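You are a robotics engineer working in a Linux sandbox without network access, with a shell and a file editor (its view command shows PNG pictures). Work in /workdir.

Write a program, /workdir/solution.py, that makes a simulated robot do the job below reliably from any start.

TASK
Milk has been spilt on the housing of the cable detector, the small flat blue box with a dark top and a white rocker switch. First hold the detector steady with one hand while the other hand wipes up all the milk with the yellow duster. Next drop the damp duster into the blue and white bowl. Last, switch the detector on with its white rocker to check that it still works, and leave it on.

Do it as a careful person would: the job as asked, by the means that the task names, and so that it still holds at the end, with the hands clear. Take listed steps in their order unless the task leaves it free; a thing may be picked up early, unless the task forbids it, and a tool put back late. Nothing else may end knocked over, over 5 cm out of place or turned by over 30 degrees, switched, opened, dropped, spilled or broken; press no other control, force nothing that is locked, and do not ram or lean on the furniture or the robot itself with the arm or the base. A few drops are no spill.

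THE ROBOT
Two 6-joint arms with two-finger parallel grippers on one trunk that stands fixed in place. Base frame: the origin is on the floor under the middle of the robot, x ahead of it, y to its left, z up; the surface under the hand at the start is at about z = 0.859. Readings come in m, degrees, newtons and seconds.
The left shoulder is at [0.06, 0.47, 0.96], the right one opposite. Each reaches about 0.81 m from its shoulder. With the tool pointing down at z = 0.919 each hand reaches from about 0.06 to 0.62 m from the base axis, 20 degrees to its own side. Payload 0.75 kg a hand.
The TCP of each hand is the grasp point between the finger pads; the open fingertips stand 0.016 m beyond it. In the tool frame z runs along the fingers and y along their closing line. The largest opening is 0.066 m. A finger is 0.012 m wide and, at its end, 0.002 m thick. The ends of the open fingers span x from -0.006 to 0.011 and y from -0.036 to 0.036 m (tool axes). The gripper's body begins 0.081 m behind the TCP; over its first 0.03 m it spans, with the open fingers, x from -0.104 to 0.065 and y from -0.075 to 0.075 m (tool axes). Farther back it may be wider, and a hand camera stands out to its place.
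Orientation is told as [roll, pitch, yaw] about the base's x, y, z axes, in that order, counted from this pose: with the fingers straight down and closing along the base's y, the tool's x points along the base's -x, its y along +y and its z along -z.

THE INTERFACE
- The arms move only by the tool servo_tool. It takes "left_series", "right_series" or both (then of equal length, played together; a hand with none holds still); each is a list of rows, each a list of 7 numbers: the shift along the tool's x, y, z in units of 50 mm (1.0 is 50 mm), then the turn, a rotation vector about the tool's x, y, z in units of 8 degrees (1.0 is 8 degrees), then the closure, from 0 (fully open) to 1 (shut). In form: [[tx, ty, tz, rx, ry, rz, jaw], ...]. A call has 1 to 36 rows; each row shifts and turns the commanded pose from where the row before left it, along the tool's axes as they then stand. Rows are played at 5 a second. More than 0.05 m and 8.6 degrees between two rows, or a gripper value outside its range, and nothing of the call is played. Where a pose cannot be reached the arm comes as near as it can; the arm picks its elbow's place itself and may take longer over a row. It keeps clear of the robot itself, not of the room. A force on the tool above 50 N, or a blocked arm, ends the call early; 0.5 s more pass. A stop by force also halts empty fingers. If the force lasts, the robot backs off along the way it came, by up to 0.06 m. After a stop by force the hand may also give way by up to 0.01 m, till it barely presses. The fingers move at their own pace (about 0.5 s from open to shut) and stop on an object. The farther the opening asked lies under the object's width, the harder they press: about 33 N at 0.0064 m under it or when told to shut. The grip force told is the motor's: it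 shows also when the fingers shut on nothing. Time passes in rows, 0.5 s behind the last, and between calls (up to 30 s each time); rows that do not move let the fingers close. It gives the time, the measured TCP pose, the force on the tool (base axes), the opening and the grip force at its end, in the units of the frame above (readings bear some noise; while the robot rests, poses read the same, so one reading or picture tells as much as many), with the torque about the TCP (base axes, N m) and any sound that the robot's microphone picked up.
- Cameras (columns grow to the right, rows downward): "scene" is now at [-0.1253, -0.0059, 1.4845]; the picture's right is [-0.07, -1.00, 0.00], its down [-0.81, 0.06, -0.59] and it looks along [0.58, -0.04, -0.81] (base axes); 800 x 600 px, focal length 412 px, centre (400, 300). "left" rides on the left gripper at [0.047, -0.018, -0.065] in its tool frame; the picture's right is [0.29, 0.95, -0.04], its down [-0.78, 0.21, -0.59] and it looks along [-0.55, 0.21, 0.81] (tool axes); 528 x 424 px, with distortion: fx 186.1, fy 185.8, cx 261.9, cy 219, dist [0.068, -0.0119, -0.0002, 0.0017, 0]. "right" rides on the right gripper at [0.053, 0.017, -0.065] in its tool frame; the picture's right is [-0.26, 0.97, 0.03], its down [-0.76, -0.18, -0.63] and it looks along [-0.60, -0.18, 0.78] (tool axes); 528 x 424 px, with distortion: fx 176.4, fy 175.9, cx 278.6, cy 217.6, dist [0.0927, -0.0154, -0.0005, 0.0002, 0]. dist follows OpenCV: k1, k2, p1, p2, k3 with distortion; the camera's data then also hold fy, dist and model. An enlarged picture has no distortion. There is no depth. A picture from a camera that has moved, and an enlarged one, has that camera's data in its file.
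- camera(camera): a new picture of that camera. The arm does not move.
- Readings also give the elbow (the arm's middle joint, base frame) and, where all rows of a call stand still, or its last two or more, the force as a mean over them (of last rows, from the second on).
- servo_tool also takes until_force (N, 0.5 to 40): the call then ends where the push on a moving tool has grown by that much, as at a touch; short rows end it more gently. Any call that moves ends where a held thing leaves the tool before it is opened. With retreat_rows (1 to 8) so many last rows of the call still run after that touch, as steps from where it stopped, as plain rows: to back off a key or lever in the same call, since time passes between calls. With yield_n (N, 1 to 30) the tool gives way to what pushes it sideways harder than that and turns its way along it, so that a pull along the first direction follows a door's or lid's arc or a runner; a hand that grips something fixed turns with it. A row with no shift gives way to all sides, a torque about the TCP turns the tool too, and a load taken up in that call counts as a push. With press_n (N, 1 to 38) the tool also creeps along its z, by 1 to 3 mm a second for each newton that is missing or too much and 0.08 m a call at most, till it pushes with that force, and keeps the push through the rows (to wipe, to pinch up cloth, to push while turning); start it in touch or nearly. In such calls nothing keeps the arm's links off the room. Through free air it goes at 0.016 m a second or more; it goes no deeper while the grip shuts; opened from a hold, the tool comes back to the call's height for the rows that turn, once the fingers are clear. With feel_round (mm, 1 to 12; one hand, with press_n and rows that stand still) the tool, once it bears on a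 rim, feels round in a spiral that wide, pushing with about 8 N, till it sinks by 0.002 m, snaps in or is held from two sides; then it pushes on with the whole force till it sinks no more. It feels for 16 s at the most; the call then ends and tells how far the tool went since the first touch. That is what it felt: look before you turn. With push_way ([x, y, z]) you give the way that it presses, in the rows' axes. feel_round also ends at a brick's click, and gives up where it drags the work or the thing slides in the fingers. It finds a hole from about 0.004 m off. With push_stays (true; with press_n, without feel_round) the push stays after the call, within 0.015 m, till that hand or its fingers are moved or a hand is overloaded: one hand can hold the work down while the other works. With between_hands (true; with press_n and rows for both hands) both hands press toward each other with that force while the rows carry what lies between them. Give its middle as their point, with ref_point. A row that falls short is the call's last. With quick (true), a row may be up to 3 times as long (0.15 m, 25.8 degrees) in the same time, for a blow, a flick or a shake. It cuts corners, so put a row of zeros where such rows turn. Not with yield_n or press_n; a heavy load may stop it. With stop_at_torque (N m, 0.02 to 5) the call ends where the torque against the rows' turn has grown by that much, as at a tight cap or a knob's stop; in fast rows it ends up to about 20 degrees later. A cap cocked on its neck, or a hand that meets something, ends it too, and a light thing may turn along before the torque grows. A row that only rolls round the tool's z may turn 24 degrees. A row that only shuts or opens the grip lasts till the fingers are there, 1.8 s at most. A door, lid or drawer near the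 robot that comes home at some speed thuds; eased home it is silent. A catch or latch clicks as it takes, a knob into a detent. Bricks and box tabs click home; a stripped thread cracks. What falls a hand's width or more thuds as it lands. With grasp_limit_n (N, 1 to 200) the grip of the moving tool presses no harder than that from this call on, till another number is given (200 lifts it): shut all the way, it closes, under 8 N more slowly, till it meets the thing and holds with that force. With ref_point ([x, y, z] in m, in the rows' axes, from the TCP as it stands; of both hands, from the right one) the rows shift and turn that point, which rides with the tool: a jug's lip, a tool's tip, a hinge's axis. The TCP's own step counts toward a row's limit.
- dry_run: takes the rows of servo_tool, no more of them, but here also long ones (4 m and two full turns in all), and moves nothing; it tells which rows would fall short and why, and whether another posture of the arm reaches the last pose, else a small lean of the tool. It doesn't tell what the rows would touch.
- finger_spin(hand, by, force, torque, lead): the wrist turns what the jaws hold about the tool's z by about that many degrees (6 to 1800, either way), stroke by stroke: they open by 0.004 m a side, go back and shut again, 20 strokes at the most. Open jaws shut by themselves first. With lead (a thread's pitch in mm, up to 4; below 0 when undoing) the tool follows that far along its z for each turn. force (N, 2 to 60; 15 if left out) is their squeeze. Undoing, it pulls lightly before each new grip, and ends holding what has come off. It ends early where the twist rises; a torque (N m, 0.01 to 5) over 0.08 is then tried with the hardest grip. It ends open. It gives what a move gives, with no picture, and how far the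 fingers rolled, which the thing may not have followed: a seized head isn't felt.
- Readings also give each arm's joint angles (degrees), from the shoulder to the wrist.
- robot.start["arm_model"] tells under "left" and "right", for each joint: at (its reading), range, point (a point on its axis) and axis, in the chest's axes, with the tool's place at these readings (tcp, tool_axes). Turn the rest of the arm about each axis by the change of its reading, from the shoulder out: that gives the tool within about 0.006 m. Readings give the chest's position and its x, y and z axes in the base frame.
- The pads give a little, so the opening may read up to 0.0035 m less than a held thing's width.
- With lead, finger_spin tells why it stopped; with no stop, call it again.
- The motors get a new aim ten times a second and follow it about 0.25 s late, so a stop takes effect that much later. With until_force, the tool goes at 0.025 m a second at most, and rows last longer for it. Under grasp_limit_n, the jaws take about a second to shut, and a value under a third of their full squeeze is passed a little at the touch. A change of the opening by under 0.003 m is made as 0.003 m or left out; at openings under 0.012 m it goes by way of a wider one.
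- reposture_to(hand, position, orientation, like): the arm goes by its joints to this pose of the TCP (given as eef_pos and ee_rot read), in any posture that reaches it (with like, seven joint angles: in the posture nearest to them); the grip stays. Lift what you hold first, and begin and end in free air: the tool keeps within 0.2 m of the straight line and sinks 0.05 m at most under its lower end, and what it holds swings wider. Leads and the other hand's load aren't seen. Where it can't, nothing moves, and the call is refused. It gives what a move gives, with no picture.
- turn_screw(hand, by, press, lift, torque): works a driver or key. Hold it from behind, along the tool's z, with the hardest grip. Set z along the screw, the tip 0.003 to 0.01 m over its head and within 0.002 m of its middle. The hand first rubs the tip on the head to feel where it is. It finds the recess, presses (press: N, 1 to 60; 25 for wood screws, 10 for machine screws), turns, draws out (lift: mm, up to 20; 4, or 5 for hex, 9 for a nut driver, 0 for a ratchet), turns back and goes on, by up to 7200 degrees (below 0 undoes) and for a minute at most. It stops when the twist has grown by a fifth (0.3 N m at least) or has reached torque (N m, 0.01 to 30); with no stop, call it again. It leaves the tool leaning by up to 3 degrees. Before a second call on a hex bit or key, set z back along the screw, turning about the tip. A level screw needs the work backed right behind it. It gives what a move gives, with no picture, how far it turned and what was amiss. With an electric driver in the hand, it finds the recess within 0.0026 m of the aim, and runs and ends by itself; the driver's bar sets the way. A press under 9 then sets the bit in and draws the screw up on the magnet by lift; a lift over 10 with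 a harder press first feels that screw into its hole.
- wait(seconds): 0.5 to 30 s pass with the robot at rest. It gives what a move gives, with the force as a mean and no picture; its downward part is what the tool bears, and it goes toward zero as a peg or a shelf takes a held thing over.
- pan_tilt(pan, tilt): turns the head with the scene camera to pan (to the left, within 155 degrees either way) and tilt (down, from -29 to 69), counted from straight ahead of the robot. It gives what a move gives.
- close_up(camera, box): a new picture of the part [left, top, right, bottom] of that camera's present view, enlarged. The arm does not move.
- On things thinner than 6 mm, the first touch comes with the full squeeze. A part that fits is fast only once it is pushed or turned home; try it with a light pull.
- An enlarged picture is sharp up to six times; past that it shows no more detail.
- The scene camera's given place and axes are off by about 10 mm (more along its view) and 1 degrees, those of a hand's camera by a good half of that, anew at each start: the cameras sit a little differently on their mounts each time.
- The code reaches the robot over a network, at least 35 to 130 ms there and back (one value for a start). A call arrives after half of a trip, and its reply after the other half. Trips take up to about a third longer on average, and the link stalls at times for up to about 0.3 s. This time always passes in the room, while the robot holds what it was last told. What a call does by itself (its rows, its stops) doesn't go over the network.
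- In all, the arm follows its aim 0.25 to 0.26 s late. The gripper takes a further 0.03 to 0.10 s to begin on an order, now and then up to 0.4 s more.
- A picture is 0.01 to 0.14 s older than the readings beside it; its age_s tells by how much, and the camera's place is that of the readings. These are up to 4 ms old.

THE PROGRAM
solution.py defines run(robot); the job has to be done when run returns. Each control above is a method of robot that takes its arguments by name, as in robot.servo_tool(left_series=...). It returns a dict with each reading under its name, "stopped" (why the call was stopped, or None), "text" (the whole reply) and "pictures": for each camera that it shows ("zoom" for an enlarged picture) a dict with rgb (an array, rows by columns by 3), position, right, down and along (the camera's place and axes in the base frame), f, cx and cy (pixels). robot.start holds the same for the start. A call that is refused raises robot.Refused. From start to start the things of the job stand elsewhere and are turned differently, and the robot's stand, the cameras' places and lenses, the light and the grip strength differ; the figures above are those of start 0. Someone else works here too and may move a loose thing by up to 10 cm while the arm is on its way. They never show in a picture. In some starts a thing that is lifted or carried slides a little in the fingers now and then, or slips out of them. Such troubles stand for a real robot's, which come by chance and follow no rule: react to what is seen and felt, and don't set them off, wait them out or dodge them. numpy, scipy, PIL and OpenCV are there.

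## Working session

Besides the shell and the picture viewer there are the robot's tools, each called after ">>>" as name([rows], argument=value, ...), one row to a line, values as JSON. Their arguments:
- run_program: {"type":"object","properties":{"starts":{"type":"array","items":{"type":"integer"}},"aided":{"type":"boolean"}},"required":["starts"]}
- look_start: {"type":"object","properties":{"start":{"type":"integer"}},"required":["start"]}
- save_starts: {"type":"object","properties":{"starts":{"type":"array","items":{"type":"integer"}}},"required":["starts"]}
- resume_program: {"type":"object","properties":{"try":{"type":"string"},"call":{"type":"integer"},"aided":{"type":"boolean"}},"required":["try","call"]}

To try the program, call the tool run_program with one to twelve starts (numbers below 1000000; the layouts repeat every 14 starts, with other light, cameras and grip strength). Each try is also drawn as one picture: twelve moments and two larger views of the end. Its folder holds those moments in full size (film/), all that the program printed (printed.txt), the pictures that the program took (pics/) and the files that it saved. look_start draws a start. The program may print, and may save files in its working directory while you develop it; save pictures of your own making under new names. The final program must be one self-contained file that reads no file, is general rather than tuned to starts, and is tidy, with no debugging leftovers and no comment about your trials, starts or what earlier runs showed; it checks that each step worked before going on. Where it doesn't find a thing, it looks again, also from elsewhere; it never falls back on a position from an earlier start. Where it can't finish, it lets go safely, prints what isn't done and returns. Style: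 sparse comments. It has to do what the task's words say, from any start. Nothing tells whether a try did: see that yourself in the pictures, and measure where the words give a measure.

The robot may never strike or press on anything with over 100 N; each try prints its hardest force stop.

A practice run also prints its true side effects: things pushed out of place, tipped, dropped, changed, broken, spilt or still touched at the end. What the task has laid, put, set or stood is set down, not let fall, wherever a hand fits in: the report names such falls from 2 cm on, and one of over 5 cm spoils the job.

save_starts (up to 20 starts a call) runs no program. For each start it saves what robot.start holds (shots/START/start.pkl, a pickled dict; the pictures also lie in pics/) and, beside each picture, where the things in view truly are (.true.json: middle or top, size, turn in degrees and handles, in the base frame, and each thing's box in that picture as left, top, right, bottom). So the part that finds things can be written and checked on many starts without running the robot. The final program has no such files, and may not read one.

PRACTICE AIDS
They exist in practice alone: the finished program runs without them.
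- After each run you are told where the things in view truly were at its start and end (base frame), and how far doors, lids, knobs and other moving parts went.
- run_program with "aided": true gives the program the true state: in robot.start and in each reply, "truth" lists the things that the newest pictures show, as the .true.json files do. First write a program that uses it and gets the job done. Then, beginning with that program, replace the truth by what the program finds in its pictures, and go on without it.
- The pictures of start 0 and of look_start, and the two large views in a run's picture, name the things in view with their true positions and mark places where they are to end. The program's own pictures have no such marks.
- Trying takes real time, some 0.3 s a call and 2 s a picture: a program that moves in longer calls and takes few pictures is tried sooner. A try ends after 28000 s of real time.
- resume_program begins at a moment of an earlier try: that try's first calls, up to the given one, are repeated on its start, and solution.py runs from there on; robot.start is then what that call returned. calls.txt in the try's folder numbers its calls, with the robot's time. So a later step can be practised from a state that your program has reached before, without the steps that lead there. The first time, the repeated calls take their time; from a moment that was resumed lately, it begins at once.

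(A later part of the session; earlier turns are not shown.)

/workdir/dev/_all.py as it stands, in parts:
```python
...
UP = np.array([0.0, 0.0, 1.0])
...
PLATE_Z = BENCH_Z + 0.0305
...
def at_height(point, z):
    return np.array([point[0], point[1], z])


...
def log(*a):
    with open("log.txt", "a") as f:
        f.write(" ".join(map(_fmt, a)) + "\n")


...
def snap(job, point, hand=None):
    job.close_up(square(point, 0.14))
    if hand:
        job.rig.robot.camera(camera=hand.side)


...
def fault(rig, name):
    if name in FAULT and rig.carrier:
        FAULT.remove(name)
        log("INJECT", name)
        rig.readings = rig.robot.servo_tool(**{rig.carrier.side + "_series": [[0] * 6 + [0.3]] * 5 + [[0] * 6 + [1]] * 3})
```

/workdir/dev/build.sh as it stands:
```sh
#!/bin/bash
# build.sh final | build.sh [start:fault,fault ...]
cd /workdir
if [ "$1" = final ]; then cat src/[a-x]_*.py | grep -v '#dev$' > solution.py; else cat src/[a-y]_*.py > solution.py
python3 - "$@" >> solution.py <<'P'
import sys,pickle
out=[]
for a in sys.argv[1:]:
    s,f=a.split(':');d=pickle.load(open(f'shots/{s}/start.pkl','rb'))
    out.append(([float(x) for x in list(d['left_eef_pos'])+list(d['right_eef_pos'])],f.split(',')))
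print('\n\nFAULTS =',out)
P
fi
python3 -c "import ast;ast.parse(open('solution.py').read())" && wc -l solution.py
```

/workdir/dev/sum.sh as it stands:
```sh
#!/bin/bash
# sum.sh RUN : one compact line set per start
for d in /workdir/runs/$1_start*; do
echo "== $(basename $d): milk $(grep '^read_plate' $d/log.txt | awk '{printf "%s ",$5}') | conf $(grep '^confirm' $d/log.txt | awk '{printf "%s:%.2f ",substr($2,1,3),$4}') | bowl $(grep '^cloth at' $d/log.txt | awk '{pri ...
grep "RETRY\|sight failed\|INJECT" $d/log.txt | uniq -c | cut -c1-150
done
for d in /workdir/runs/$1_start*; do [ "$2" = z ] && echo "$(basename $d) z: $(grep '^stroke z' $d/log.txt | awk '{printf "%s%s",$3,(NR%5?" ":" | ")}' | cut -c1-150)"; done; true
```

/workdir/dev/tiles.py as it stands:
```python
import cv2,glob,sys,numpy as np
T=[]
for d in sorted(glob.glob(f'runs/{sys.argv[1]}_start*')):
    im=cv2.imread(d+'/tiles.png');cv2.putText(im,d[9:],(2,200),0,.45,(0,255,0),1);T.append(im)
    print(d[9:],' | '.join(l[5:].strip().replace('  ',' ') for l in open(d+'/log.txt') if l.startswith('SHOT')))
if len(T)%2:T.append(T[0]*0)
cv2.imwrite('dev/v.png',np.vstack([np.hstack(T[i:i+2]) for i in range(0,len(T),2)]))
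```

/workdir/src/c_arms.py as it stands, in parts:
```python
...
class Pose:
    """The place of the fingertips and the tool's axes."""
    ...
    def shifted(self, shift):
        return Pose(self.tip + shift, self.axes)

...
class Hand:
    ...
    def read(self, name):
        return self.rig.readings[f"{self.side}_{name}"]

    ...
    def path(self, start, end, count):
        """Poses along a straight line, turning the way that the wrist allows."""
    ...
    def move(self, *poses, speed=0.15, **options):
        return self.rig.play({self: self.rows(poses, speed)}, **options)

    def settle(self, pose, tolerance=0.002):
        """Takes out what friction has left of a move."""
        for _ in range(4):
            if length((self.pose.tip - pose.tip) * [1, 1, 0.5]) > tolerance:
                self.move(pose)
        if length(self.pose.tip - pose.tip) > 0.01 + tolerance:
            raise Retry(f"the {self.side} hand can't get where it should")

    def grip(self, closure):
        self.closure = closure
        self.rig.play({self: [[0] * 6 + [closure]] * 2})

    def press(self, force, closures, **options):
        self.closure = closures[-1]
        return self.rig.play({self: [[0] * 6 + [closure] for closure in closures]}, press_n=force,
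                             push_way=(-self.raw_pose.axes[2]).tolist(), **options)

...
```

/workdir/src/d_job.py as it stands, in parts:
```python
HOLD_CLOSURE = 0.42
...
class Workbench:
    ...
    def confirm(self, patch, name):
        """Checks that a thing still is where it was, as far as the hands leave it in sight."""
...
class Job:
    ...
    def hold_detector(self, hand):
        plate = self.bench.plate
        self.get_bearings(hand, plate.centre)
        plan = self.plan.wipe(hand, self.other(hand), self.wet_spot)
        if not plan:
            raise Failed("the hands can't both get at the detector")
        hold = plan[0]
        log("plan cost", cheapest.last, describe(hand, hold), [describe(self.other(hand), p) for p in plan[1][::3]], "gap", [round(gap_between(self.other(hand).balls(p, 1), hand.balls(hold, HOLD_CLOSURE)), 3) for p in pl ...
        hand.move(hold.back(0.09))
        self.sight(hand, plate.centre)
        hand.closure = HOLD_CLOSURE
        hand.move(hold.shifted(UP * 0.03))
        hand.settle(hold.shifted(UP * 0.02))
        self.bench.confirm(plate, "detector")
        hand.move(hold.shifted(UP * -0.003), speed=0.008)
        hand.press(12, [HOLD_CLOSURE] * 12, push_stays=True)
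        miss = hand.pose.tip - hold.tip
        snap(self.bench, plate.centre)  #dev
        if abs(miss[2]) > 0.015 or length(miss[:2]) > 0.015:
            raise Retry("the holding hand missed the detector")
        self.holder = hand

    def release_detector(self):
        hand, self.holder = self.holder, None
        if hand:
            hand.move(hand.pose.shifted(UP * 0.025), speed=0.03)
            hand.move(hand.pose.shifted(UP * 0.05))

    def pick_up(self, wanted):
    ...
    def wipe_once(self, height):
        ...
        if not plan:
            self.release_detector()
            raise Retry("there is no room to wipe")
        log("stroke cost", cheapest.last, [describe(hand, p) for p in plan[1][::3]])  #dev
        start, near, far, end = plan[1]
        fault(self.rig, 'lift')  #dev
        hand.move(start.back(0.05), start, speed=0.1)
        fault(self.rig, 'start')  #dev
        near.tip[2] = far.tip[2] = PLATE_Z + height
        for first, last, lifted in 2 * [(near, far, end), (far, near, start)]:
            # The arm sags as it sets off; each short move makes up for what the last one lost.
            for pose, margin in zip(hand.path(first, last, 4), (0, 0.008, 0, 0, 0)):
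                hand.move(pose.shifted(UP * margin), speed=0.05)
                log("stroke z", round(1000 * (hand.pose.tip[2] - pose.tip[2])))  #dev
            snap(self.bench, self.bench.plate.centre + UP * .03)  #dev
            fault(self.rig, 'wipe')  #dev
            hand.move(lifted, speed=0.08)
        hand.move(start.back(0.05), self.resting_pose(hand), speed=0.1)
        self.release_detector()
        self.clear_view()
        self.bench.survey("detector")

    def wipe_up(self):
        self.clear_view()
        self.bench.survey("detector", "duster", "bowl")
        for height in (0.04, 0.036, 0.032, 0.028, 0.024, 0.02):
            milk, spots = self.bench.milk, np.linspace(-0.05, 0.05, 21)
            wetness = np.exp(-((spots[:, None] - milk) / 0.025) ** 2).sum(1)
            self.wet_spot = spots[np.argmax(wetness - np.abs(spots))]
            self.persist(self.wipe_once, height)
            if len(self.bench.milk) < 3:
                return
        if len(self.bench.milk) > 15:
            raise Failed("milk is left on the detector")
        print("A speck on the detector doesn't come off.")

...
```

>>> run_program(starts=[10,22,19,9])

```text
start 10: the program ran to its end; ended at 41 s after 29 calls; force stops 0; side effects: none; picture: runs/019_start10/film.png
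truly, at the start (base frame, m): yellow duster middle [0.285, -0.175, 0.855], its own corners [[0.249, -0.304, 0.855], [0.25, -0.304, 0.856], [0.255, -0.048, 0.857], [0.253, -0.046, 0.855]], 53% lying open; cable detector middle [0.304, 0.053, 0.869], turned 123.0 degrees; cereal bowl middle [0.48, 0.135, 0.891], turned -91.0 degrees; cable detector switch middle [0.329, 0.015, 0.888], turned to -12.0 degrees (shut -12.0, open 12.0); vice jaw middle [0.496, -0.322, 0.954], slid to 0.0 (shut 0.0, open 0.064); oak block middle [0.607, 0.027, 0.896], turned -5.0 degrees; moisture meter middle [0.292, 0.453, 0.867], turned -63.0 degrees
truly, at the end (base frame, m): yellow duster middle [0.285, -0.175, 0.855], its own corners [[0.249, -0.304, 0.855], [0.25, -0.304, 0.856], [0.255, -0.048, 0.857], [0.253, -0.046, 0.855]], 53% lying open; cable detector middle [0.301, 0.06, 0.869], turned 123.0 degrees; cereal bowl middle [0.48, 0.135, 0.891], turned -91.0 degrees; cable detector switch middle [0.326, 0.023, 0.888], turned to -12.0 degrees (shut -12.0, open 12.0); vice jaw middle [0.496, -0.322, 0.954], slid to 0.0 (shut 0.0, open 0.064); vice handle middle [0.523, -0.403, 0.898], turned to 0.0 degrees (shut 0.0, open 2880.0); oak block middle [0.607, 0.027, 0.896], turned -5.0 degrees; moisture meter middle [0.292, 0.453, 0.867], turned -63.0 degrees; moisture meter switch middle [0.271, 0.495, 0.884], turned to -12.0 degrees (shut -12.0, open 12.0)
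truly, parts that move: cable detector switch turns from -12 (shut) to 12 (open) degrees: -12 at the start, -12 to -12 on the way, -12 at the end; vice jaw slides from 0 (shut) to 64 (open) mm: 0 at the start, 0 to 0 on the way, 0 at the end; moisture meter switch turns from -12 (shut) to 12 (open) degrees: -12 at the start, -12 to -12 on the way, -12 at the end; vice handle turns from 0 (shut) to 2880 (open) degrees: 0 at the start, 0 to 0 on the way, 0 at the end; pipe press trigger slides from 0 (shut) to 8 (open) mm: -0 at the start, -0 to -0 on the way, -0 at the end

start 22: the program ran to its end; ended at 44 s after 30 calls; force stops 0; side effects: none; picture: runs/019_start22/film.png
truly, at the start (base frame, m): yellow duster middle [0.383, -0.153, 0.858], its own corners [[0.363, -0.285, 0.858], [0.363, -0.284, 0.859], [0.337, -0.03, 0.859], [0.335, -0.028, 0.858]], 53% lying open; cable detector middle [0.355, 0.083, 0.872], turned 147.0 degrees; cereal bowl middle [0.629, 0.203, 0.89], turned 1.0 degrees; cable detector switch middle [0.393, 0.058, 0.891], turned to -12.0 degrees (shut -12.0, open 12.0); moisture meter middle [0.308, 0.459, 0.87], turned -139.0 degrees; moisture meter switch middle [0.342, 0.489, 0.887], turned to -12.0 degrees (shut -12.0, open 12.0); vice jaw middle [0.61, -0.273, 0.957], slid to 0.0 (shut 0.0, open 0.064)
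truly, at the end (base frame, m): yellow duster middle [0.383, -0.153, 0.858], its own corners [[0.363, -0.285, 0.858], [0.363, -0.284, 0.859], [0.337, -0.03, 0.859], [0.335, -0.028, 0.858]], 53% lying open; cable detector middle [0.349, 0.092, 0.872], turned 146.0 degrees; cereal bowl middle [0.629, 0.203, 0.89], turned 1.0 degrees; cable detector switch middle [0.387, 0.067, 0.891], turned to -12.0 degrees (shut -12.0, open 12.0); moisture meter middle [0.308, 0.459, 0.87], turned -139.0 degrees; moisture meter switch middle [0.342, 0.489, 0.887], turned to -12.0 degrees (shut -12.0, open 12.0); vice jaw middle [0.61, -0.273, 0.957], slid to 0.0 (shut 0.0, open 0.064); vice handle middle [0.647, -0.35, 0.901], turned to 0.0 degrees (shut 0.0, open 2880.0)
truly, parts that move: cable detector switch turns from -12 (shut) to 12 (open) degrees: -12 at the start, -12 to -12 on the way, -12 at the end; moisture meter switch turns from -12 (shut) to 12 (open) degrees: -12 at the start, -12 to -12 on the way, -12 at the end; vice jaw slides from 0 (shut) to 64 (open) mm: 0 at the start, 0 to 0 on the way, 0 at the end; vice handle turns from 0 (shut) to 2880 (open) degrees: 0 at the start, 0 to 0 on the way, 0 at the end; pipe press trigger slides from 0 (shut) to 8 (open) mm: -0 at the start, -0 to -0 on the way, -0 at the end; press jaw slides from 0 (shut) to 18 (open) mm: -0 at the start, -0 to -0 on the way, -0 at the end

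start 19: the program ran to its end; ended at 46 s after 34 calls; force stops 0; side effects: none; picture: runs/019_start19/film.png
truly, at the start (base frame, m): yellow duster middle [0.421, -0.129, 0.854], its own corners [[0.398, -0.261, 0.853], [0.398, -0.26, 0.855], [0.378, -0.005, 0.855], [0.376, -0.003, 0.853]], 53% lying open; cable detector middle [0.409, 0.118, 0.867], turned -39.0 degrees; cereal bowl middle [0.716, 0.226, 0.887], turned 0.0 degrees; cable detector switch middle [0.374, 0.147, 0.886], turned to -12.0 degrees (shut -12.0, open 12.0); moisture meter middle [0.362, 0.501, 0.865], turned -130.0 degrees; moisture meter switch middle [0.391, 0.537, 0.882], turned to -12.0 degrees (shut -12.0, open 12.0); pipe press trigger middle [0.364, 0.717, 1.007], slid to -0.0 (shut 0.0, open 0.008)
truly, at the end (base frame, m): yellow duster middle [0.421, -0.129, 0.854], its own corners [[0.398, -0.261, 0.853], [0.398, -0.26, 0.855], [0.378, -0.005, 0.855], [0.376, -0.003, 0.853]], 53% lying open; cable detector middle [0.404, 0.123, 0.867], turned -40.0 degrees; cereal bowl middle [0.716, 0.226, 0.887], turned 0.0 degrees; cable detector switch middle [0.369, 0.152, 0.886], turned to -12.0 degrees (shut -12.0, open 12.0); moisture meter middle [0.362, 0.501, 0.865], turned -130.0 degrees; moisture meter switch middle [0.391, 0.537, 0.882], turned to -12.0 degrees (shut -12.0, open 12.0); vice jaw middle [0.645, -0.254, 0.952], slid to 0.0 (shut 0.0, open 0.064)
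truly, parts that move: cable detector switch turns from -12 (shut) to 12 (open) degrees: -12 at the start, -12 to -12 on the way, -12 at the end; moisture meter switch turns from -12 (shut) to 12 (open) degrees: -12 at the start, -12 to -12 on the way, -12 at the end; pipe press trigger slides from 0 (shut) to 8 (open) mm: -0 at the start, -0 to -0 on the way, -0 at the end; press jaw slides from 0 (shut) to 18 (open) mm: -0 at the start, -0 to -0 on the way, -0 at the end; vice jaw slides from 0 (shut) to 64 (open) mm: 0 at the start, 0 to 0 on the way, 0 at the end

start 9: the program ran to its end; ended at 42 s after 30 calls; force stops 0; side effects: none; picture: runs/019_start9/film.png
truly, at the start (base frame, m): yellow duster middle [0.288, -0.124, 0.87], its own corners [[0.247, -0.252, 0.87], [0.248, -0.251, 0.872], [0.262, 0.004, 0.872], [0.26, 0.006, 0.87]], 53% lying open; cable detector middle [0.323, 0.11, 0.884], turned 91.0 degrees; cereal bowl middle [0.499, 0.133, 0.9], turned 65.0 degrees; cable detector switch middle [0.324, 0.064, 0.903], turned to -12.0 degrees (shut -12.0, open 12.0); vice jaw middle [0.493, -0.278, 0.969], slid to 0.0 (shut 0.0, open 0.064); moisture meter middle [0.318, 0.499, 0.882], turned -81.0 degrees; vice handle middle [0.518, -0.361, 0.913], turned to 0.0 degrees (shut 0.0, open 2880.0); moisture meter switch middle [0.31, 0.544, 0.899], turned to -12.0 degrees (shut -12.0, open 12.0)
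truly, at the end (base frame, m): yellow duster middle [0.288, -0.124, 0.87], its own corners [[0.247, -0.252, 0.87], [0.248, -0.251, 0.872], [0.262, 0.004, 0.872], [0.26, 0.006, 0.87]], 53% lying open; cable detector middle [0.317, 0.115, 0.884], turned 94.0 degrees; cereal bowl middle [0.499, 0.133, 0.9], turned 65.0 degrees; cable detector switch middle [0.32, 0.069, 0.903], turned to -12.0 degrees (shut -12.0, open 12.0); vice jaw middle [0.493, -0.278, 0.969], slid to 0.0 (shut 0.0, open 0.064); vice handle middle [0.518, -0.361, 0.913], turned to 0.0 degrees (shut 0.0, open 2880.0); moisture meter middle [0.318, 0.499, 0.882], turned -81.0 degrees; moisture meter switch middle [0.31, 0.544, 0.899], turned to -12.0 degrees (shut -12.0, open 12.0); oak block middle [0.718, 0.048, 0.911], turned 36.0 degrees; painted skirting length middle [0.591, 0.514, 0.88], turned -93.0 degrees
truly, parts that move: cable detector switch turns from -12 (shut) to 12 (open) degrees: -12 at the start, -12 to -12 on the way, -12 at the end; vice jaw slides from 0 (shut) to 64 (open) mm: 0 at the start, 0 to 0 on the way, 0 at the end; vice handle turns from 0 (shut) to 2880 (open) degrees: 0 at the start, 0 to 0 on the way, 0 at the end; moisture meter switch turns from -12 (shut) to 12 (open) degrees: -12 at the start, -12 to -12 on the way, -12 at the end; pipe press trigger slides from 0 (shut) to 8 (open) mm: -0 at the start, -0 to -0 on the way, -0 at the end
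```

```bash
cd /workdir && python3 dev/tiles.py 019 | sed 's/00 / /g; s/00\]/]/g'
```

```text
start10 air [ 0.4 -1.4 12.7] [0.7 -3.1 6.4] | p3 [ 0.7 -2.5 1.2] [0.3 -3.1 8.7] | in [-28.3 48.9 65.7] [6.3 -11.4 0.4] | p3 [ 3.2 -6.8 1.4] [1.1 -1.7 9.2] | half [-11.8 22.1 70. ] [-0.4 1.6 -7.8] | p3 [-0.3 -0.1 1. ] [0.0 -0.9 6.8] | quick [-3.4 4.6 68.4] [-0.4 0.7 -8.3]
start19 air [ 1.8 0.5 11.8] [1.5 -0.5 6.5] | p3 [ 1.8 0.1 -5.5] [1.3 -1.4 8.0] | in [-36.5 42.8 55.5] [7.7 -9.2 -1.1] | p3 [ 0.4 -0.9 -5.5] [-1.8 2.1 7.0] | half [-20.5 23.  64.9] [1.4 -0.5 -8.5] | p3 [ 0.1 -0.5 -5.5] [0.3 -0.9 7.6] | quick [-2.2 1.8 60.5] [1.2 -0.2 -7.3]
start22 air [ 1.4 -0.9 12. ] [-2.5 6.0 1.5] | p3 [ 2.7 -3.6 -1.4] [0.7 -2.4 10.1] | in [-30.8 42.7 60.3] [7.3 -12.0 -0.8] | p3 [ 3.9 -6.7 -0.9] [1.3 -2.5 7.4] | half [-15.6 20.6 65.1] [1.0 0.9 -10.5] | p3 [ 0.6 -0.4 -1.4] [-2.0 1.8 8.1] | quick [-0.5 -0.8 59.7] [1.4 -0.1 -9.0]
start9 air [-0.2 -1.2 10.7] [2.8 0.0 7.0] | p3 [ 0.4 -2.5 4. ] [1.3 -0.3 9.4] | in [-41.  39.4 65.7] [10.8 -9.7 -0.5] | p3 [ 0.7 -1.8 4. ] [1.3 2.1 8.7] | half [-23.2 20.5 73.8] [0.4 -0.7 -8.9] | p3 [ 0.1 -1.1 4.1] [2.6 -1.1 9.0] | quick [-1.6 -0.5 72.3] [-0.5 -1.6 -8.1]
```

View /workdir/dev/v.png

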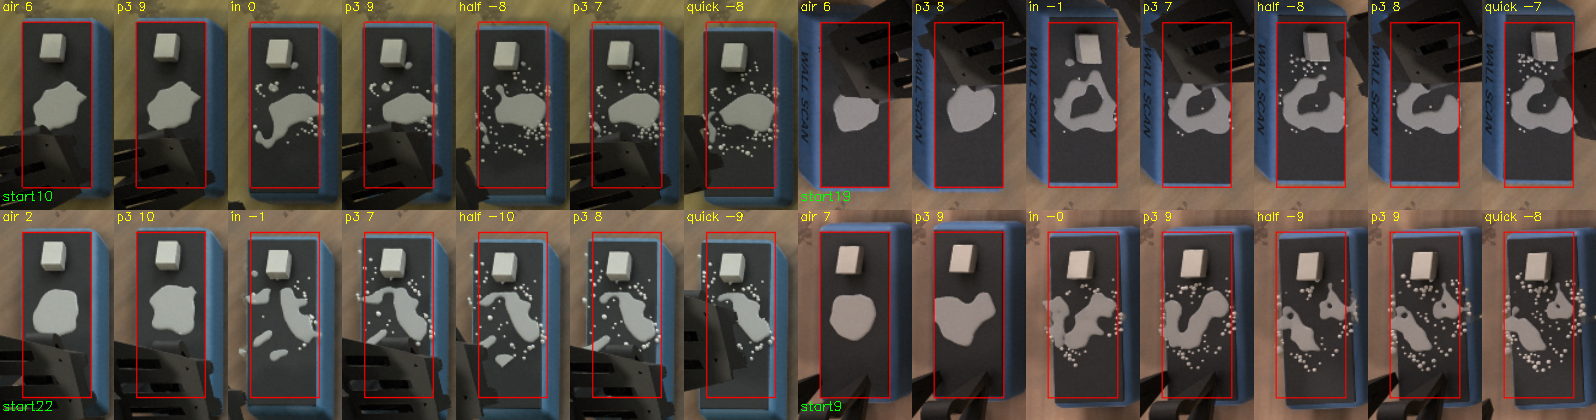

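```bash
cd /workdir && python3 - <<'E'
p='src/d_job.py';s=open(p).read()
def rep(a,b):
    global s
    assert s.count(a)==1,a
    s=s.replace(a,b)
rep('''        hand.settle(hold.shifted(UP * 0.02))
        self.bench.confirm(plate, "detector")
        hand.move(hold.shifted(UP * -0.003), speed=0.008)
        hand.press(12, [HOLD_CLOSURE] * 12, push_stays=True)
''','''        hand.settle(hold.shifted(UP * 0.014))
        self.bench.confirm(plate, "detector")
        # A hard or sudden push would shake the milk about.
        for force in (2, 2, 3, 4):
            hand.press(force, [HOLD_CLOSURE] * 10, push_stays=True)
''')
rep('''    def release_detector(self):
        hand, self.holder = self.holder, None
        if hand:
            hand.move(hand.pose.shifted(UP * 0.025), speed=0.03)
            hand.move(hand.pose.shifted(UP * 0.05))
''','''    def release_detector(self):
        """Lifts the hand briskly, so that its pads don't drag the detector."""
        hand, self.holder = self.holder, None
        if hand:
            hand.move(hand.pose.shifted(UP * 0.08), speed=0.5, quick=True)
''')
rep('''        near.tip[2] = far.tip[2] = PLATE_Z + height
        for first, last, lifted in 2 * [(near, far, end), (far, near, start)]:
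            # The arm sags as it sets off; each short move makes up for what the last one lost.
            for pose, margin in zip(hand.path(first, last, 4), (0, 0.008, 0, 0, 0)):
                hand.move(pose.shifted(UP * margin), speed=0.05)
                log("stroke z", round(1000 * (hand.pose.tip[2] - pose.tip[2])))  #dev
            snap(self.bench, self.bench.plate.centre + UP * .03)  #dev
            fault(self.rig, 'wipe')  #dev
            hand.move(lifted, speed=0.08)
''','''        for z in PLATE_Z + height + 0.007, PLATE_Z + height:
            for first, last, lifted in (near, far, end), (far, near, start):
                hand.sweep(first, last, z)
                snap(self.bench, self.bench.plate.centre + UP * .03)  #dev
                fault(self.rig, 'wipe')  #dev
                hand.move(lifted, speed=0.08)
''')
rep("(0.04, 0.036, 0.032, 0.028, 0.024, 0.02)","(0.029, 0.027, 0.025, 0.023, 0.021, 0.019)")
open(p,'w').write(s)
p='src/c_arms.py';s=open(p).read()
rep('''    def grip(self, closure):''','''    def sweep(self, first, last, z):
        """Goes level: the arm sags as it sets off, and each short move makes up for the last."""
        for share, margin in (0, 0.004), (0.11, 0.008), (0.25, 0.003), (0.5, 0), (0.75, 0), (1, 0):
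            tip = at_height(first.tip + share * (last.tip - first.tip), z + margin)
            self.move(Pose(tip, first.axes), speed=0.05)
            log("stroke z", round(1000 * (self.pose.tip[2] - z)))  #dev

    def grip(self, closure):''')
open(p,'w').write(s)
E
sed -i 's/NR%5/NR%6/' dev/sum.sh; dev/build.sh
```

```text
1412 solution.py
```

>>> run_program(starts=[10,21,22,25,29,30,31,32,33,34])

```text
start 10: the program ran to its end; ended at 241 s after 163 calls; force stops 0; side effects: none; picture: runs/020_start10/film.png
truly, at the start (base frame, m): yellow duster middle [0.285, -0.175, 0.855], its own corners [[0.249, -0.304, 0.855], [0.25, -0.304, 0.856], [0.255, -0.048, 0.857], [0.253, -0.046, 0.855]], 53% lying open; cable detector middle [0.304, 0.053, 0.869], turned 123.0 degrees; cereal bowl middle [0.48, 0.135, 0.891], turned -91.0 degrees; cable detector switch middle [0.329, 0.015, 0.888], turned to -12.0 degrees (shut -12.0, open 12.0); vice jaw middle [0.496, -0.322, 0.954], slid to 0.0 (shut 0.0, open 0.064); oak block middle [0.607, 0.027, 0.896], turned -5.0 degrees; moisture meter middle [0.292, 0.453, 0.867], turned -63.0 degrees
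truly, at the end (base frame, m): yellow duster middle [0.484, 0.135, 0.895], its own corners [[0.481, 0.179, 0.873], [0.515, 0.174, 0.881], [0.454, 0.112, 0.865], [0.454, 0.113, 0.863]], 19% lying open; cable detector middle [0.305, 0.053, 0.869], turned 123.0 degrees; cereal bowl middle [0.48, 0.135, 0.891], turned -91.0 degrees; cable detector switch middle [0.33, 0.015, 0.888], turned to 12.0 degrees (shut -12.0, open 12.0); moisture meter switch middle [0.271, 0.495, 0.884], turned to -12.0 degrees (shut -12.0, open 12.0); moisture meter middle [0.292, 0.453, 0.867], turned -63.0 degrees; vice jaw middle [0.496, -0.322, 0.954], slid to 0.0 (shut 0.0, open 0.064); pipe press trigger middle [0.311, 0.672, 1.008], slid to -0.0 (shut 0.0, open 0.008); pipe press middle [0.335, 0.677, 1.011], turned -176.0 degrees; vice handle middle [0.523, -0.403, 0.898], turned to 0.0 degrees (shut 0.0, open 2880.0); painted skirting length middle [0.551, 0.447, 0.865], turned -98.0 degrees; pipe press battery middle [0.343, 0.675, 0.88], turned -176.0 degrees
truly, parts that move: cable detector switch turns from -12 (shut) to 12 (open) degrees: -12 at the start, -12 to 12 on the way, 12 at the end; vice jaw slides from 0 (shut) to 64 (open) mm: 0 at the start, 0 to 0 on the way, 0 at the end; moisture meter switch turns from -12 (shut) to 12 (open) degrees: -12 at the start, -12 to -12 on the way, -12 at the end; vice handle turns from 0 (shut) to 2880 (open) degrees: 0 at the start, 0 to 0 on the way, 0 at the end; pipe press trigger slides from 0 (shut) to 8 (open) mm: -0 at the start, -0 to -0 on the way, -0 at the end; digital level switch turns from -12 (shut) to 12 (open) degrees: -12 at the start, -12 to -12 on the way, -12 at the end
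Done: the milk is wiped up, the duster is in the bowl and the detector is on.

start 21: the program ran to its end; ended at 152 s after 103 calls; force stops 0; side effects: none; picture: runs/020_start21/film.png
truly, at the start (base frame, m): yellow duster middle [0.297, -0.148, 0.867], its own corners [[0.257, -0.276, 0.867], [0.258, -0.275, 0.869], [0.27, -0.02, 0.869], [0.268, -0.018, 0.867]], 53% lying open; cable detector middle [0.316, 0.082, 0.881], turned -92.0 degrees; cereal bowl middle [0.483, 0.125, 0.9], turned 168.0 degrees; cable detector switch middle [0.317, 0.127, 0.9], turned to -12.0 degrees (shut -12.0, open 12.0); vice jaw middle [0.503, -0.3, 0.966], slid to 0.0 (shut 0.0, open 0.064); moisture meter middle [0.311, 0.461, 0.879], turned -53.0 degrees; moisture meter switch middle [0.283, 0.498, 0.896], turned to -12.0 degrees (shut -12.0, open 12.0); painted skirting length middle [0.558, 0.456, 0.877], turned -100.0 degrees; vice handle middle [0.529, -0.382, 0.91], turned to 0.0 degrees (shut 0.0, open 2880.0); oak block middle [0.653, 0.021, 0.908], turned 42.0 degrees
truly, at the end (base frame, m): yellow duster middle [0.487, 0.138, 0.893], its own corners [[0.468, 0.133, 0.875], [0.475, 0.131, 0.875], [0.456, 0.107, 0.877], [0.454, 0.108, 0.875]], 18% lying open; cable detector middle [0.316, 0.081, 0.881], turned -91.0 degrees; cereal bowl middle [0.483, 0.125, 0.9], turned 168.0 degrees; cable detector switch middle [0.317, 0.126, 0.9], turned to 12.0 degrees (shut -12.0, open 12.0); moisture meter switch middle [0.283, 0.498, 0.896], turned to -12.0 degrees (shut -12.0, open 12.0); moisture meter middle [0.311, 0.461, 0.879], turned -53.0 degrees; vice jaw middle [0.503, -0.3, 0.966], slid to 0.0 (shut 0.0, open 0.064); vice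 handle middle [0.529, -0.382, 0.91], turned to 0.0 degrees (shut 0.0, open 2880.0); pipe press trigger middle [0.344, 0.699, 1.02], slid to -0.0 (shut 0.0, open 0.008); pipe press middle [0.369, 0.702, 1.023], turned -178.0 degrees; painted skirting length middle [0.558, 0.456, 0.877], turned -100.0 degrees; pipe press battery middle [0.376, 0.7, 0.892], turned -178.0 degrees
truly, parts that move: cable detector switch turns from -12 (shut) to 12 (open) degrees: -12 at the start, -12 to 12 on the way, 12 at the end; vice jaw slides from 0 (shut) to 64 (open) mm: 0 at the start, 0 to 0 on the way, 0 at the end; moisture meter switch turns from -12 (shut) to 12 (open) degrees: -12 at the start, -12 to -12 on the way, -12 at the end; vice handle turns from 0 (shut) to 2880 (open) degrees: 0 at the start, 0 to 0 on the way, 0 at the end; pipe press trigger slides from 0 (shut) to 8 (open) mm: -0 at the start, -0 to -0 on the way, -0 at the end
Done: the milk is wiped up, the duster is in the bowl and the detector is on.

start 22: the program ran to its end; ended at 174 s after 109 calls; force stops 0; side effects: none; picture: runs/020_start22/film.png
truly, at the start (base frame, m): yellow duster middle [0.383, -0.153, 0.858], its own corners [[0.363, -0.285, 0.858], [0.363, -0.284, 0.859], [0.337, -0.03, 0.859], [0.335, -0.028, 0.858]], 53% lying open; cable detector middle [0.355, 0.083, 0.872], turned 147.0 degrees; cereal bowl middle [0.629, 0.203, 0.89], turned 1.0 degrees; cable detector switch middle [0.393, 0.058, 0.891], turned to -12.0 degrees (shut -12.0, open 12.0); moisture meter middle [0.308, 0.459, 0.87], turned -139.0 degrees; moisture meter switch middle [0.342, 0.489, 0.887], turned to -12.0 degrees (shut -12.0, open 12.0); vice jaw middle [0.61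, -0.273, 0.957], slid to 0.0 (shut 0.0, open 0.064)
truly, at the end (base frame, m): yellow duster middle [0.622, 0.214, 0.891], its own corners [[0.595, 0.199, 0.868], [0.603, 0.206, 0.865], [0.599, 0.186, 0.868], [0.6, 0.191, 0.866]], 12% lying open; cable detector middle [0.356, 0.082, 0.872], turned 147.0 degrees; cereal bowl middle [0.629, 0.203, 0.89], turned 1.0 degrees; cable detector switch middle [0.393, 0.058, 0.891], turned to 12.0 degrees (shut -12.0, open 12.0); moisture meter middle [0.308, 0.459, 0.87], turned -139.0 degrees; moisture meter switch middle [0.342, 0.489, 0.887], turned to -12.0 degrees (shut -12.0, open 12.0); pipe press trigger middle [0.304, 0.692, 1.011], slid to -0.0 (shut 0.0, open 0.008); press jaw middle [0.24, 0.707, 1.057], slid to -0.0 (shut 0.0, open 0.018); pipe press middle [0.328, 0.699, 1.014], turned -169.0 degrees; pipe press battery middle [0.336, 0.698, 0.883], turned -169.0 degrees; vice jaw middle [0.61, -0.273, 0.957], slid to 0.0 (shut 0.0, open 0.064); painted skirting length middle [0.582, 0.525, 0.868], turned -84.0 degrees
truly, parts that move: cable detector switch turns from -12 (shut) to 12 (open) degrees: -12 at the start, -12 to 12 on the way, 12 at the end; moisture meter switch turns from -12 (shut) to 12 (open) degrees: -12 at the start, -12 to -12 on the way, -12 at the end; vice jaw slides from 0 (shut) to 64 (open) mm: 0 at the start, 0 to 0 on the way, 0 at the end; vice handle turns from 0 (shut) to 2880 (open) degrees: 0 at the start, 0 to 0 on the way, 0 at the end; pipe press trigger slides from 0 (shut) to 8 (open) mm: -0 at the start, -0 to -0 on the way, -0 at the end; press jaw slides from 0 (shut) to 18 (open) mm: -0 at the start, -0 to -0 on the way, -0 at the end
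Done: the milk is wiped up, the duster is in the bowl and the detector is on.

start 25: the program ran to its end; ended at 162 s after 109 calls; force stops 0; side effects: none; picture: runs/020_start25/film.png
truly, at the start (base frame, m): yellow duster middle [0.291, -0.14, 0.866], its own corners [[0.248, -0.267, 0.865], [0.249, -0.266, 0.867], [0.268, -0.011, 0.867], [0.266, -0.009, 0.865]], 53% lying open; cable detector middle [0.312, 0.098, 0.879], turned 115.0 degrees; cereal bowl middle [0.51, 0.154, 0.897], turned 48.0 degrees; cable detector switch middle [0.331, 0.057, 0.898], turned to -12.0 degrees (shut -12.0, open 12.0); vice jaw middle [0.493, -0.298, 0.964], slid to 0.0 (shut 0.0, open 0.064); moisture meter middle [0.313, 0.471, 0.877], turned -115.0 degrees; moisture meter switch middle [0.332, 0.513, 0.894], turned to -12.0 degrees (shut -12.0, open 12.0); oak block middle [0.657, 0.07, 0.907], turned 40.0 degrees; vice handle middle [0.516, -0.38, 0.908], turned to 0.0 degrees (shut 0.0, open 2880.0)
truly, at the end (base frame, m): yellow duster middle [0.5, 0.145, 0.903], its own corners [[0.481, 0.15, 0.873], [0.485, 0.161, 0.873], [0.495, 0.157, 0.873], [0.493, 0.162, 0.873]], 18% lying open; cable detector middle [0.313, 0.096, 0.879], turned 115.0 degrees; cereal bowl middle [0.51, 0.154, 0.897], turned 48.0 degrees; cable detector switch middle [0.332, 0.055, 0.898], turned to 12.0 degrees (shut -12.0, open 12.0); moisture meter middle [0.313, 0.471, 0.877], turned -115.0 degrees; moisture meter switch middle [0.332, 0.513, 0.894], turned to -12.0 degrees (shut -12.0, open 12.0); vice jaw middle [0.493, -0.298, 0.964], slid to 0.0 (shut 0.0, open 0.064); vice handle middle [0.516, -0.38, 0.908], turned to 0.0 degrees (shut 0.0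, open 2880.0); pipe press middle [0.388, 0.708, 1.021], turned -179.0 degrees; pipe press battery middle [0.395, 0.706, 0.89], turned -179.0 degrees
truly, parts that move: cable detector switch turns from -12 (shut) to 12 (open) degrees: -12 at the start, -12 to 12 on the way, 12 at the end; vice jaw slides from 0 (shut) to 64 (open) mm: 0 at the start, 0 to 0 on the way, 0 at the end; moisture meter switch turns from -12 (shut) to 12 (open) degrees: -12 at the start, -12 to -12 on the way, -12 at the end; vice handle turns from 0 (shut) to 2880 (open) degrees: 0 at the start, 0 to 0 on the way, 0 at the end; digital level switch turns from -12 (shut) to 12 (open) degrees: -12 at the start, -12 to -12 on the way, -12 at the end
Done: the milk is wiped up, the duster is in the bowl and the detector is on.

start 29: the program ran to its end; ended at 179 s after 113 calls; force stops 0; side effects: none; picture: runs/020_start29/film.png
truly, at the start (base frame, m): yellow duster middle [0.349, -0.091, 0.865], its own corners [[0.32, -0.222, 0.864], [0.32, -0.221, 0.866], [0.311, 0.034, 0.866], [0.31, 0.036, 0.865]], 53% lying open; cable detector middle [0.343, 0.124, 0.879], turned 121.0 degrees; cereal bowl middle [0.546, 0.168, 0.899], turned 57.0 degrees; cable detector switch middle [0.366, 0.085, 0.898], turned to -12.0 degrees (shut -12.0, open 12.0); vice jaw middle [0.567, -0.226, 0.964], slid to 0.0 (shut 0.0, open 0.064); moisture meter middle [0.306, 0.528, 0.877], turned -113.0 degrees; moisture meter switch middle [0.323, 0.571, 0.894], turned to -12.0 degrees (shut -12.0, open 12.0)
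truly, at the end (base frame, m): yellow duster middle [0.535, 0.18, 0.888], its own corners [[0.563, 0.196, 0.874], [0.564, 0.192, 0.874], [0.52, 0.149, 0.873], [0.527, 0.17, 0.873]], 15% lying open; cable detector middle [0.345, 0.122, 0.879], turned 121.0 degrees; cereal bowl middle [0.546, 0.168, 0.899], turned 57.0 degrees; cable detector switch middle [0.368, 0.083, 0.898], turned to 12.0 degrees (shut -12.0, open 12.0); moisture meter middle [0.306, 0.528, 0.877], turned -113.0 degrees; moisture meter switch middle [0.323, 0.571, 0.894], turned to -12.0 degrees (shut -12.0, open 12.0); vice jaw middle [0.567, -0.226, 0.964], slid to 0.0 (shut 0.0, open 0.064); pipe press trigger middle [0.327, 0.757, 1.018], slid to -0.0 (shut 0.0, open 0.008); vice handle middle [0.599, -0.305, 0.908], turned to 0.0 degrees (shut 0.0, open 2880.0); pipe press middle [0.352, 0.762, 1.021], turned -173.0 degrees; painted skirting length middle [0.563, 0.548, 0.875], turned -92.0 degrees
truly, parts that move: cable detector switch turns from -12 (shut) to 12 (open) degrees: -12 at the start, -12 to 12 on the way, 12 at the end; vice jaw slides from 0 (shut) to 64 (open) mm: 0 at the start, 0 to 0 on the way, 0 at the end; moisture meter switch turns from -12 (shut) to 12 (open) degrees: -12 at the start, -12 to -12 on the way, -12 at the end; vice handle turns from 0 (shut) to 2880 (open) degrees: 0 at the start, 0 to 0 on the way, 0 at the end; pipe press trigger slides from 0 (shut) to 8 (open) mm: -0 at the start, -0 to -0 on the way, -0 at the end
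Done: the milk is wiped up, the duster is in the bowl and the detector is on.

start 30: the program ran to its end; ended at 157 s after 101 calls; force stops 0; side effects: none; picture: runs/020_start30/film.png
truly, at the start (base frame, m): yellow duster middle [0.306, -0.14, 0.87], its own corners [[0.273, -0.27, 0.87], [0.273, -0.269, 0.871], [0.273, -0.014, 0.871], [0.271, -0.012, 0.87]], 53% lying open; cable detector middle [0.304, 0.102, 0.884], turned 66.0 degrees; cereal bowl middle [0.461, 0.121, 0.9], turned 99.0 degrees; cable detector switch middle [0.285, 0.061, 0.903], turned to -12.0 degrees (shut -12.0, open 12.0); vice jaw middle [0.519, -0.283, 0.969], slid to 0.0 (shut 0.0, open 0.064); moisture meter middle [0.276, 0.48, 0.882], turned -89.0 degrees; moisture meter switch middle [0.275, 0.527, 0.899], turned to -12.0 degrees (shut -12.0, open 12.0); oak block middle [0.666, 0.092, 0.911], turned -55.0 degrees
truly, at the end (base frame, m): yellow duster middle [0.467, 0.135, 0.895], its own corners [[0.479, 0.156, 0.882], [0.482, 0.143, 0.879], [0.432, 0.133, 0.879], [0.435, 0.132, 0.877]], 20% lying open; cable detector middle [0.304, 0.098, 0.884], turned 66.0 degrees; cereal bowl middle [0.461, 0.121, 0.9], turned 99.0 degrees; cable detector switch middle [0.286, 0.058, 0.903], turned to 12.0 degrees (shut -12.0, open 12.0); moisture meter middle [0.276, 0.48, 0.882], turned -89.0 degrees; moisture meter switch middle [0.275, 0.527, 0.899], turned to -12.0 degrees (shut -12.0, open 12.0); vice jaw middle [0.519, -0.283, 0.969], slid to 0.0 (shut 0.0, open 0.064); pipe press trigger middle [0.314, 0.708, 1.023], slid to -0.0 (shut 0.0, open 0.008); press jaw middle [0.252, 0.73, 1.069], slid to -0.0 (shut 0.0, open 0.018); pipe press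 middle [0.339, 0.713, 1.026], turned -175.0 degrees; vice handle middle [0.549, -0.363, 0.913], turned to 0.0 degrees (shut 0.0, open 2880.0); painted skirting length middle [0.556, 0.501, 0.88], turned -92.0 degrees; pipe press battery middle [0.346, 0.711, 0.895], turned -175.0 degrees
truly, parts that move: cable detector switch turns from -12 (shut) to 12 (open) degrees: -12 at the start, -12 to 12 on the way, 12 at the end; vice jaw slides from 0 (shut) to 64 (open) mm: 0 at the start, 0 to 0 on the way, 0 at the end; moisture meter switch turns from -12 (shut) to 12 (open) degrees: -12 at the start, -12 to -12 on the way, -12 at the end; vice handle turns from 0 (shut) to 2880 (open) degrees: 0 at the start, 0 to 0 on the way, 0 at the end; pipe press trigger slides from 0 (shut) to 8 (open) mm: -0 at the start, -0 to -0 on the way, -0 at the end; press jaw slides from 0 (shut) to 18 (open) mm: -0 at the start, -0 to -0 on the way, -0 at the end
Done: the milk is wiped up, the duster is in the bowl and the detector is on.

start 31: the program ran to its end; ended at 258 s after 173 calls; force stops 0; side effects: none; picture: runs/020_start31/film.png
truly, at the start (base frame, m): yellow duster middle [0.371, -0.173, 0.869], its own corners [[0.347, -0.305, 0.868], [0.347, -0.304, 0.87], [0.33, -0.05, 0.87], [0.328, -0.047, 0.869]], 53% lying open; cable detector middle [0.374, 0.045, 0.882], turned -38.0 degrees; cereal bowl middle [0.68, 0.182, 0.904], turned 80.0 degrees; cable detector switch middle [0.338, 0.073, 0.901], turned to -12.0 degrees (shut -12.0, open 12.0); moisture meter middle [0.315, 0.456, 0.88], turned -92.0 degrees; moisture meter switch middle [0.317, 0.502, 0.897], turned to -12.0 degrees (shut -12.0, open 12.0); vice jaw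 middle [0.594, -0.301, 0.967], slid to 0.0 (shut 0.0, open 0.064)
truly, at the end (base frame, m): yellow duster middle [0.678, 0.197, 0.895], its own corners [[0.671, 0.181, 0.878], [0.677, 0.186, 0.877], [0.671, 0.148, 0.882], [0.67, 0.148, 0.877]], 17% lying open; cable detector middle [0.374, 0.045, 0.882], turned -39.0 degrees; cereal bowl middle [0.68, 0.182, 0.904], turned 80.0 degrees; cable detector switch middle [0.339, 0.073, 0.901], turned to 12.0 degrees (shut -12.0, open 12.0); moisture meter middle [0.315, 0.456, 0.88], turned -92.0 degrees; moisture meter switch middle [0.317, 0.502, 0.897], turned to -12.0 degrees (shut -12.0, open 12.0); pipe press trigger middle [0.321, 0.673, 1.022], slid to -0.0 (shut 0.0, open 0.008); pipe press middle [0.345, 0.68, 1.025], turned -171.0 degrees; pipe press battery middle [0.353, 0.678, 0.893], turned -171.0 degrees; vice jaw middle [0.594, -0.301, 0.967], slid to 0.0 (shut 0.0, open 0.064); painted skirting length middle [0.585, 0.508, 0.878], turned -87.0 degrees; vice handle middle [0.629, -0.379, 0.911], turned to 0.0 degrees (shut 0.0, open 2880.0)
truly, parts that move: cable detector switch turns from -12 (shut) to 12 (open) degrees: -12 at the start, -12 to 12 on the way, 12 at the end; moisture meter switch turns from -12 (shut) to 12 (open) degrees: -12 at the start, -12 to -12 on the way, -12 at the end; vice jaw slides from 0 (shut) to 64 (open) mm: 0 at the start, 0 to 0 on the way, 0 at the end; vice handle turns from 0 (shut) to 2880 (open) degrees: 0 at the start, 0 to 0 on the way, 0 at the end; pipe press trigger slides from 0 (shut) to 8 (open) mm: -0 at the start, -0 to -0 on the way, -0 at the end; digital level switch turns from -12 (shut) to 12 (open) degrees: -12 at the start, -12 to -12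 on the way, -12 at the end
Done: the milk is wiped up, the duster is in the bowl and the detector is on.

start 32: the program ran to its end; ended at 164 s after 115 calls; force stops 0; side effects: none; picture: runs/020_start32/film.png
truly, at the start (base frame, m): yellow duster middle [0.337, -0.132, 0.855], its own corners [[0.294, -0.259, 0.854], [0.295, -0.258, 0.856], [0.313, -0.004, 0.856], [0.312, -0.001, 0.854]], 53% lying open; cable detector middle [0.348, 0.088, 0.868], turned 69.0 degrees; cereal bowl middle [0.532, 0.147, 0.887], turned 117.0 degrees; cable detector switch middle [0.332, 0.045, 0.887], turned to -12.0 degrees (shut -12.0, open 12.0); vice jaw middle [0.539, -0.29, 0.953], slid to 0.0 (shut 0.0, open 0.064)
truly, at the end (base frame, m): yellow duster middle [0.524, 0.138, 0.89], its own corners [[0.505, 0.18, 0.872], [0.517, 0.195, 0.877], [0.511, 0.114, 0.868], [0.509, 0.116, 0.867]], 21% lying open; cable detector middle [0.35, 0.083, 0.868], turned 69.0 degrees; cereal bowl middle [0.532, 0.147, 0.887], turned 117.0 degrees; cable detector switch middle [0.334, 0.042, 0.887], turned to 12.0 degrees (shut -12.0, open 12.0); moisture meter middle [0.354, 0.5, 0.866], turned -97.0 degrees; moisture meter switch middle [0.36, 0.546, 0.883], turned to -12.0 degrees (shut -12.0, open 12.0); vice jaw middle [0.539, -0.29, 0.953], slid to 0.0 (shut 0.0, open 0.064); vice handle middle [0.563, -0.372, 0.897], turned to 0.0 degrees (shut 0.0, open 2880.0); press jaw middle [0.347, 0.739, 1.054], slid to -0.0 (shut 0.0, open 0.018); pipe press trigger middle [0.407, 0.713, 1.008], slid to -0.0 (shut 0.0, open 0.008); pipe press middle [0.432, 0.716, 1.01], turned -179.0 degrees; pipe press battery middle [0.439, 0.714, 0.879],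 turned -179.0 degrees
truly, parts that move: cable detector switch turns from -12 (shut) to 12 (open) degrees: -12 at the start, -12 to 12 on the way, 12 at the end; vice jaw slides from 0 (shut) to 64 (open) mm: 0 at the start, 0 to 0 on the way, 0 at the end; moisture meter switch turns from -12 (shut) to 12 (open) degrees: -12 at the start, -12 to -12 on the way, -12 at the end; vice handle turns from 0 (shut) to 2880 (open) degrees: 0 at the start, 0 to 0 on the way, 0 at the end; pipe press trigger slides from 0 (shut) to 8 (open) mm: -0 at the start, -0 to -0 on the way, -0 at the end; press jaw slides from 0 (shut) to 18 (open) mm: -0 at the start, -0 to -0 on the way, -0 at the end
Done: the milk is wiped up, the duster is in the bowl and the detector is on.

start 33: the program ran to its end; ended at 168 s after 111 calls; force stops 0; side effects: none; picture: runs/020_start33/film.png
truly, at the start (base frame, m): yellow duster middle [0.421, -0.129, 0.854], its own corners [[0.398, -0.261, 0.853], [0.398, -0.26, 0.855], [0.378, -0.005, 0.855], [0.376, -0.003, 0.853]], 53% lying open; cable detector middle [0.409, 0.118, 0.867], turned -39.0 degrees; cereal bowl middle [0.716, 0.226, 0.887], turned 0.0 degrees; cable detector switch middle [0.374, 0.147, 0.886], turned to -12.0 degrees (shut -12.0, open 12.0); moisture meter middle [0.362, 0.501, 0.865], turned -130.0 degrees; moisture meter switch middle [0.391, 0.537, 0.882], turned to -12.0 degrees (shut -12.0, open 12.0); pipe press trigger middle [0.364, 0.717, 1.007], slid to -0.0 (shut 0.0, open 0.008); pipe press middle [0.388, 0.724, 1.009], turned -171.0 degrees; press jaw middle [0.3, 0.734, 1.053], slid to -0.0 (shut 0.0, open 0.018)
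truly, at the end (base frame, m): yellow duster middle [0.707, 0.221, 0.875], its own corners [[0.69, 0.224, 0.863], [0.698, 0.23, 0.861], [0.712, 0.202, 0.864], [0.708, 0.206, 0.863]], 20% lying open; cable detector middle [0.408, 0.121, 0.867], turned -40.0 degrees; cereal bowl middle [0.716, 0.226, 0.887], turned 0.0 degrees; cable detector switch middle [0.373, 0.15, 0.886], turned to 12.0 degrees (shut -12.0, open 12.0); moisture meter middle [0.362, 0.501, 0.865], turned -130.0 degrees; moisture meter switch middle [0.391, 0.537, 0.882], turned to -12.0 degrees (shut -12.0, open 12.0); pipe press trigger middle [0.364, 0.717, 1.007], slid to -0.0 (shut 0.0, open 0.008); pipe press middle [0.388, 0.724, 1.009], turned -171.0 degrees; vice jaw middle [0.645, -0.254, 0.952], slid to 0.0 (shut 0.0, open 0.064); pipe press battery middle [0.395, 0.723, 0.878], turned -171.0 degrees
truly, parts that move: cable detector switch turns from -12 (shut) to 12 (open) degrees: -12 at the start, -12 to 12 on the way, 12 at the end; moisture meter switch turns from -12 (shut) to 12 (open) degrees: -12 at the start, -12 to -12 on the way, -12 at the end; pipe press trigger slides from 0 (shut) to 8 (open) mm: -0 at the start, -0 to -0 on the way, -0 at the end; press jaw slides from 0 (shut) to 18 (open) mm: -0 at the start, -0 to -0 on the way, -0 at the end; vice jaw slides from 0 (shut) to 64 (open) mm: 0 at the start, 0 to 0 on the way, 0 at the end; vice handle turns from 0 (shut) to 2880 (open) degrees: 0 at the start, 0 to 0 on the way, 0 at the end
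Done: the milk is wiped up, the duster is in the bowl and the detector is on.

start 34: the program ran to its end; ended at 241 s after 158 calls; force stops 0; side effects: none; picture: runs/020_start34/film.png
truly, at the start (base frame, m): yellow duster middle [0.294, -0.112, 0.86], its own corners [[0.259, -0.242, 0.86], [0.259, -0.241, 0.861], [0.262, 0.014, 0.861], [0.26, 0.017, 0.86]], 53% lying open; cable detector middle [0.299, 0.133, 0.874], turned -37.0 degrees; cereal bowl middle [0.514, 0.104, 0.894], turned -97.0 degrees; cable detector switch middle [0.262, 0.16, 0.893], turned to -12.0 degrees (shut -12.0, open 12.0); vice jaw middle [0.506, -0.257, 0.959], slid to 0.0 (shut 0.0, open 0.064); vice handle middle [0.534, -0.338, 0.903], turned to 0.0 degrees (shut 0.0, open 2880.0); moisture meter middle [0.287, 0.502, 0.872], turned -80.0 degrees; moisture meter switch middle [0.279, 0.547, 0.889], turned to -12.0 degrees (shut -12.0, open 12.0)
truly, at the end (base frame, m): yellow duster middle [0.512, 0.117, 0.893], its own corners [[0.532, 0.098, 0.868], [0.546, 0.101, 0.871], [0.531, 0.103, 0.87], [0.531, 0.104, 0.869]], 16% lying open; cable detector middle [0.299, 0.133, 0.874], turned -37.0 degrees; cereal bowl middle [0.514, 0.104, 0.894], turned -97.0 degrees; cable detector switch middle [0.263, 0.16, 0.893], turned to 12.0 degrees (shut -12.0, open 12.0); moisture meter middle [0.287, 0.502, 0.872], turned -80.0 degrees; moisture meter switch middle [0.279, 0.547, 0.889], turned to -12.0 degrees (shut -12.0, open 12.0); vice jaw middle [0.506, -0.257, 0.959], slid to 0.0 (shut 0.0, open 0.064); vice handle middle [0.534, -0.338, 0.903], turned to 0.0 degrees (shut 0.0, open 2880.0); pipe press middle [0.334, 0.74, 1.016], turned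 -175.0 degrees; painted skirting length middle [0.554, 0.559, 0.87], turned -94.0 degrees; pipe press battery middle [0.342, 0.738, 0.885], turned -175.0 degrees
truly, parts that move: cable detector switch turns from -12 (shut) to 12 (open) degrees: -12 at the start, -12 to 12 on the way, 12 at the end; vice jaw slides from 0 (shut) to 64 (open) mm: 0 at the start, 0 to 0 on the way, 0 at the end; vice handle turns from 0 (shut) to 2880 (open) degrees: 0 at the start, 0 to 0 on the way, 0 at the end; moisture meter switch turns from -12 (shut) to 12 (open) degrees: -12 at the start, -12 to -12 on the way, -12 at the end; pipe press trigger slides from 0 (shut) to 8 (open) mm: -0 at the start, -0 to -0 on the way, -0 at the end
Done: the milk is wiped up, the duster is in the bowl and the detector is on.
```

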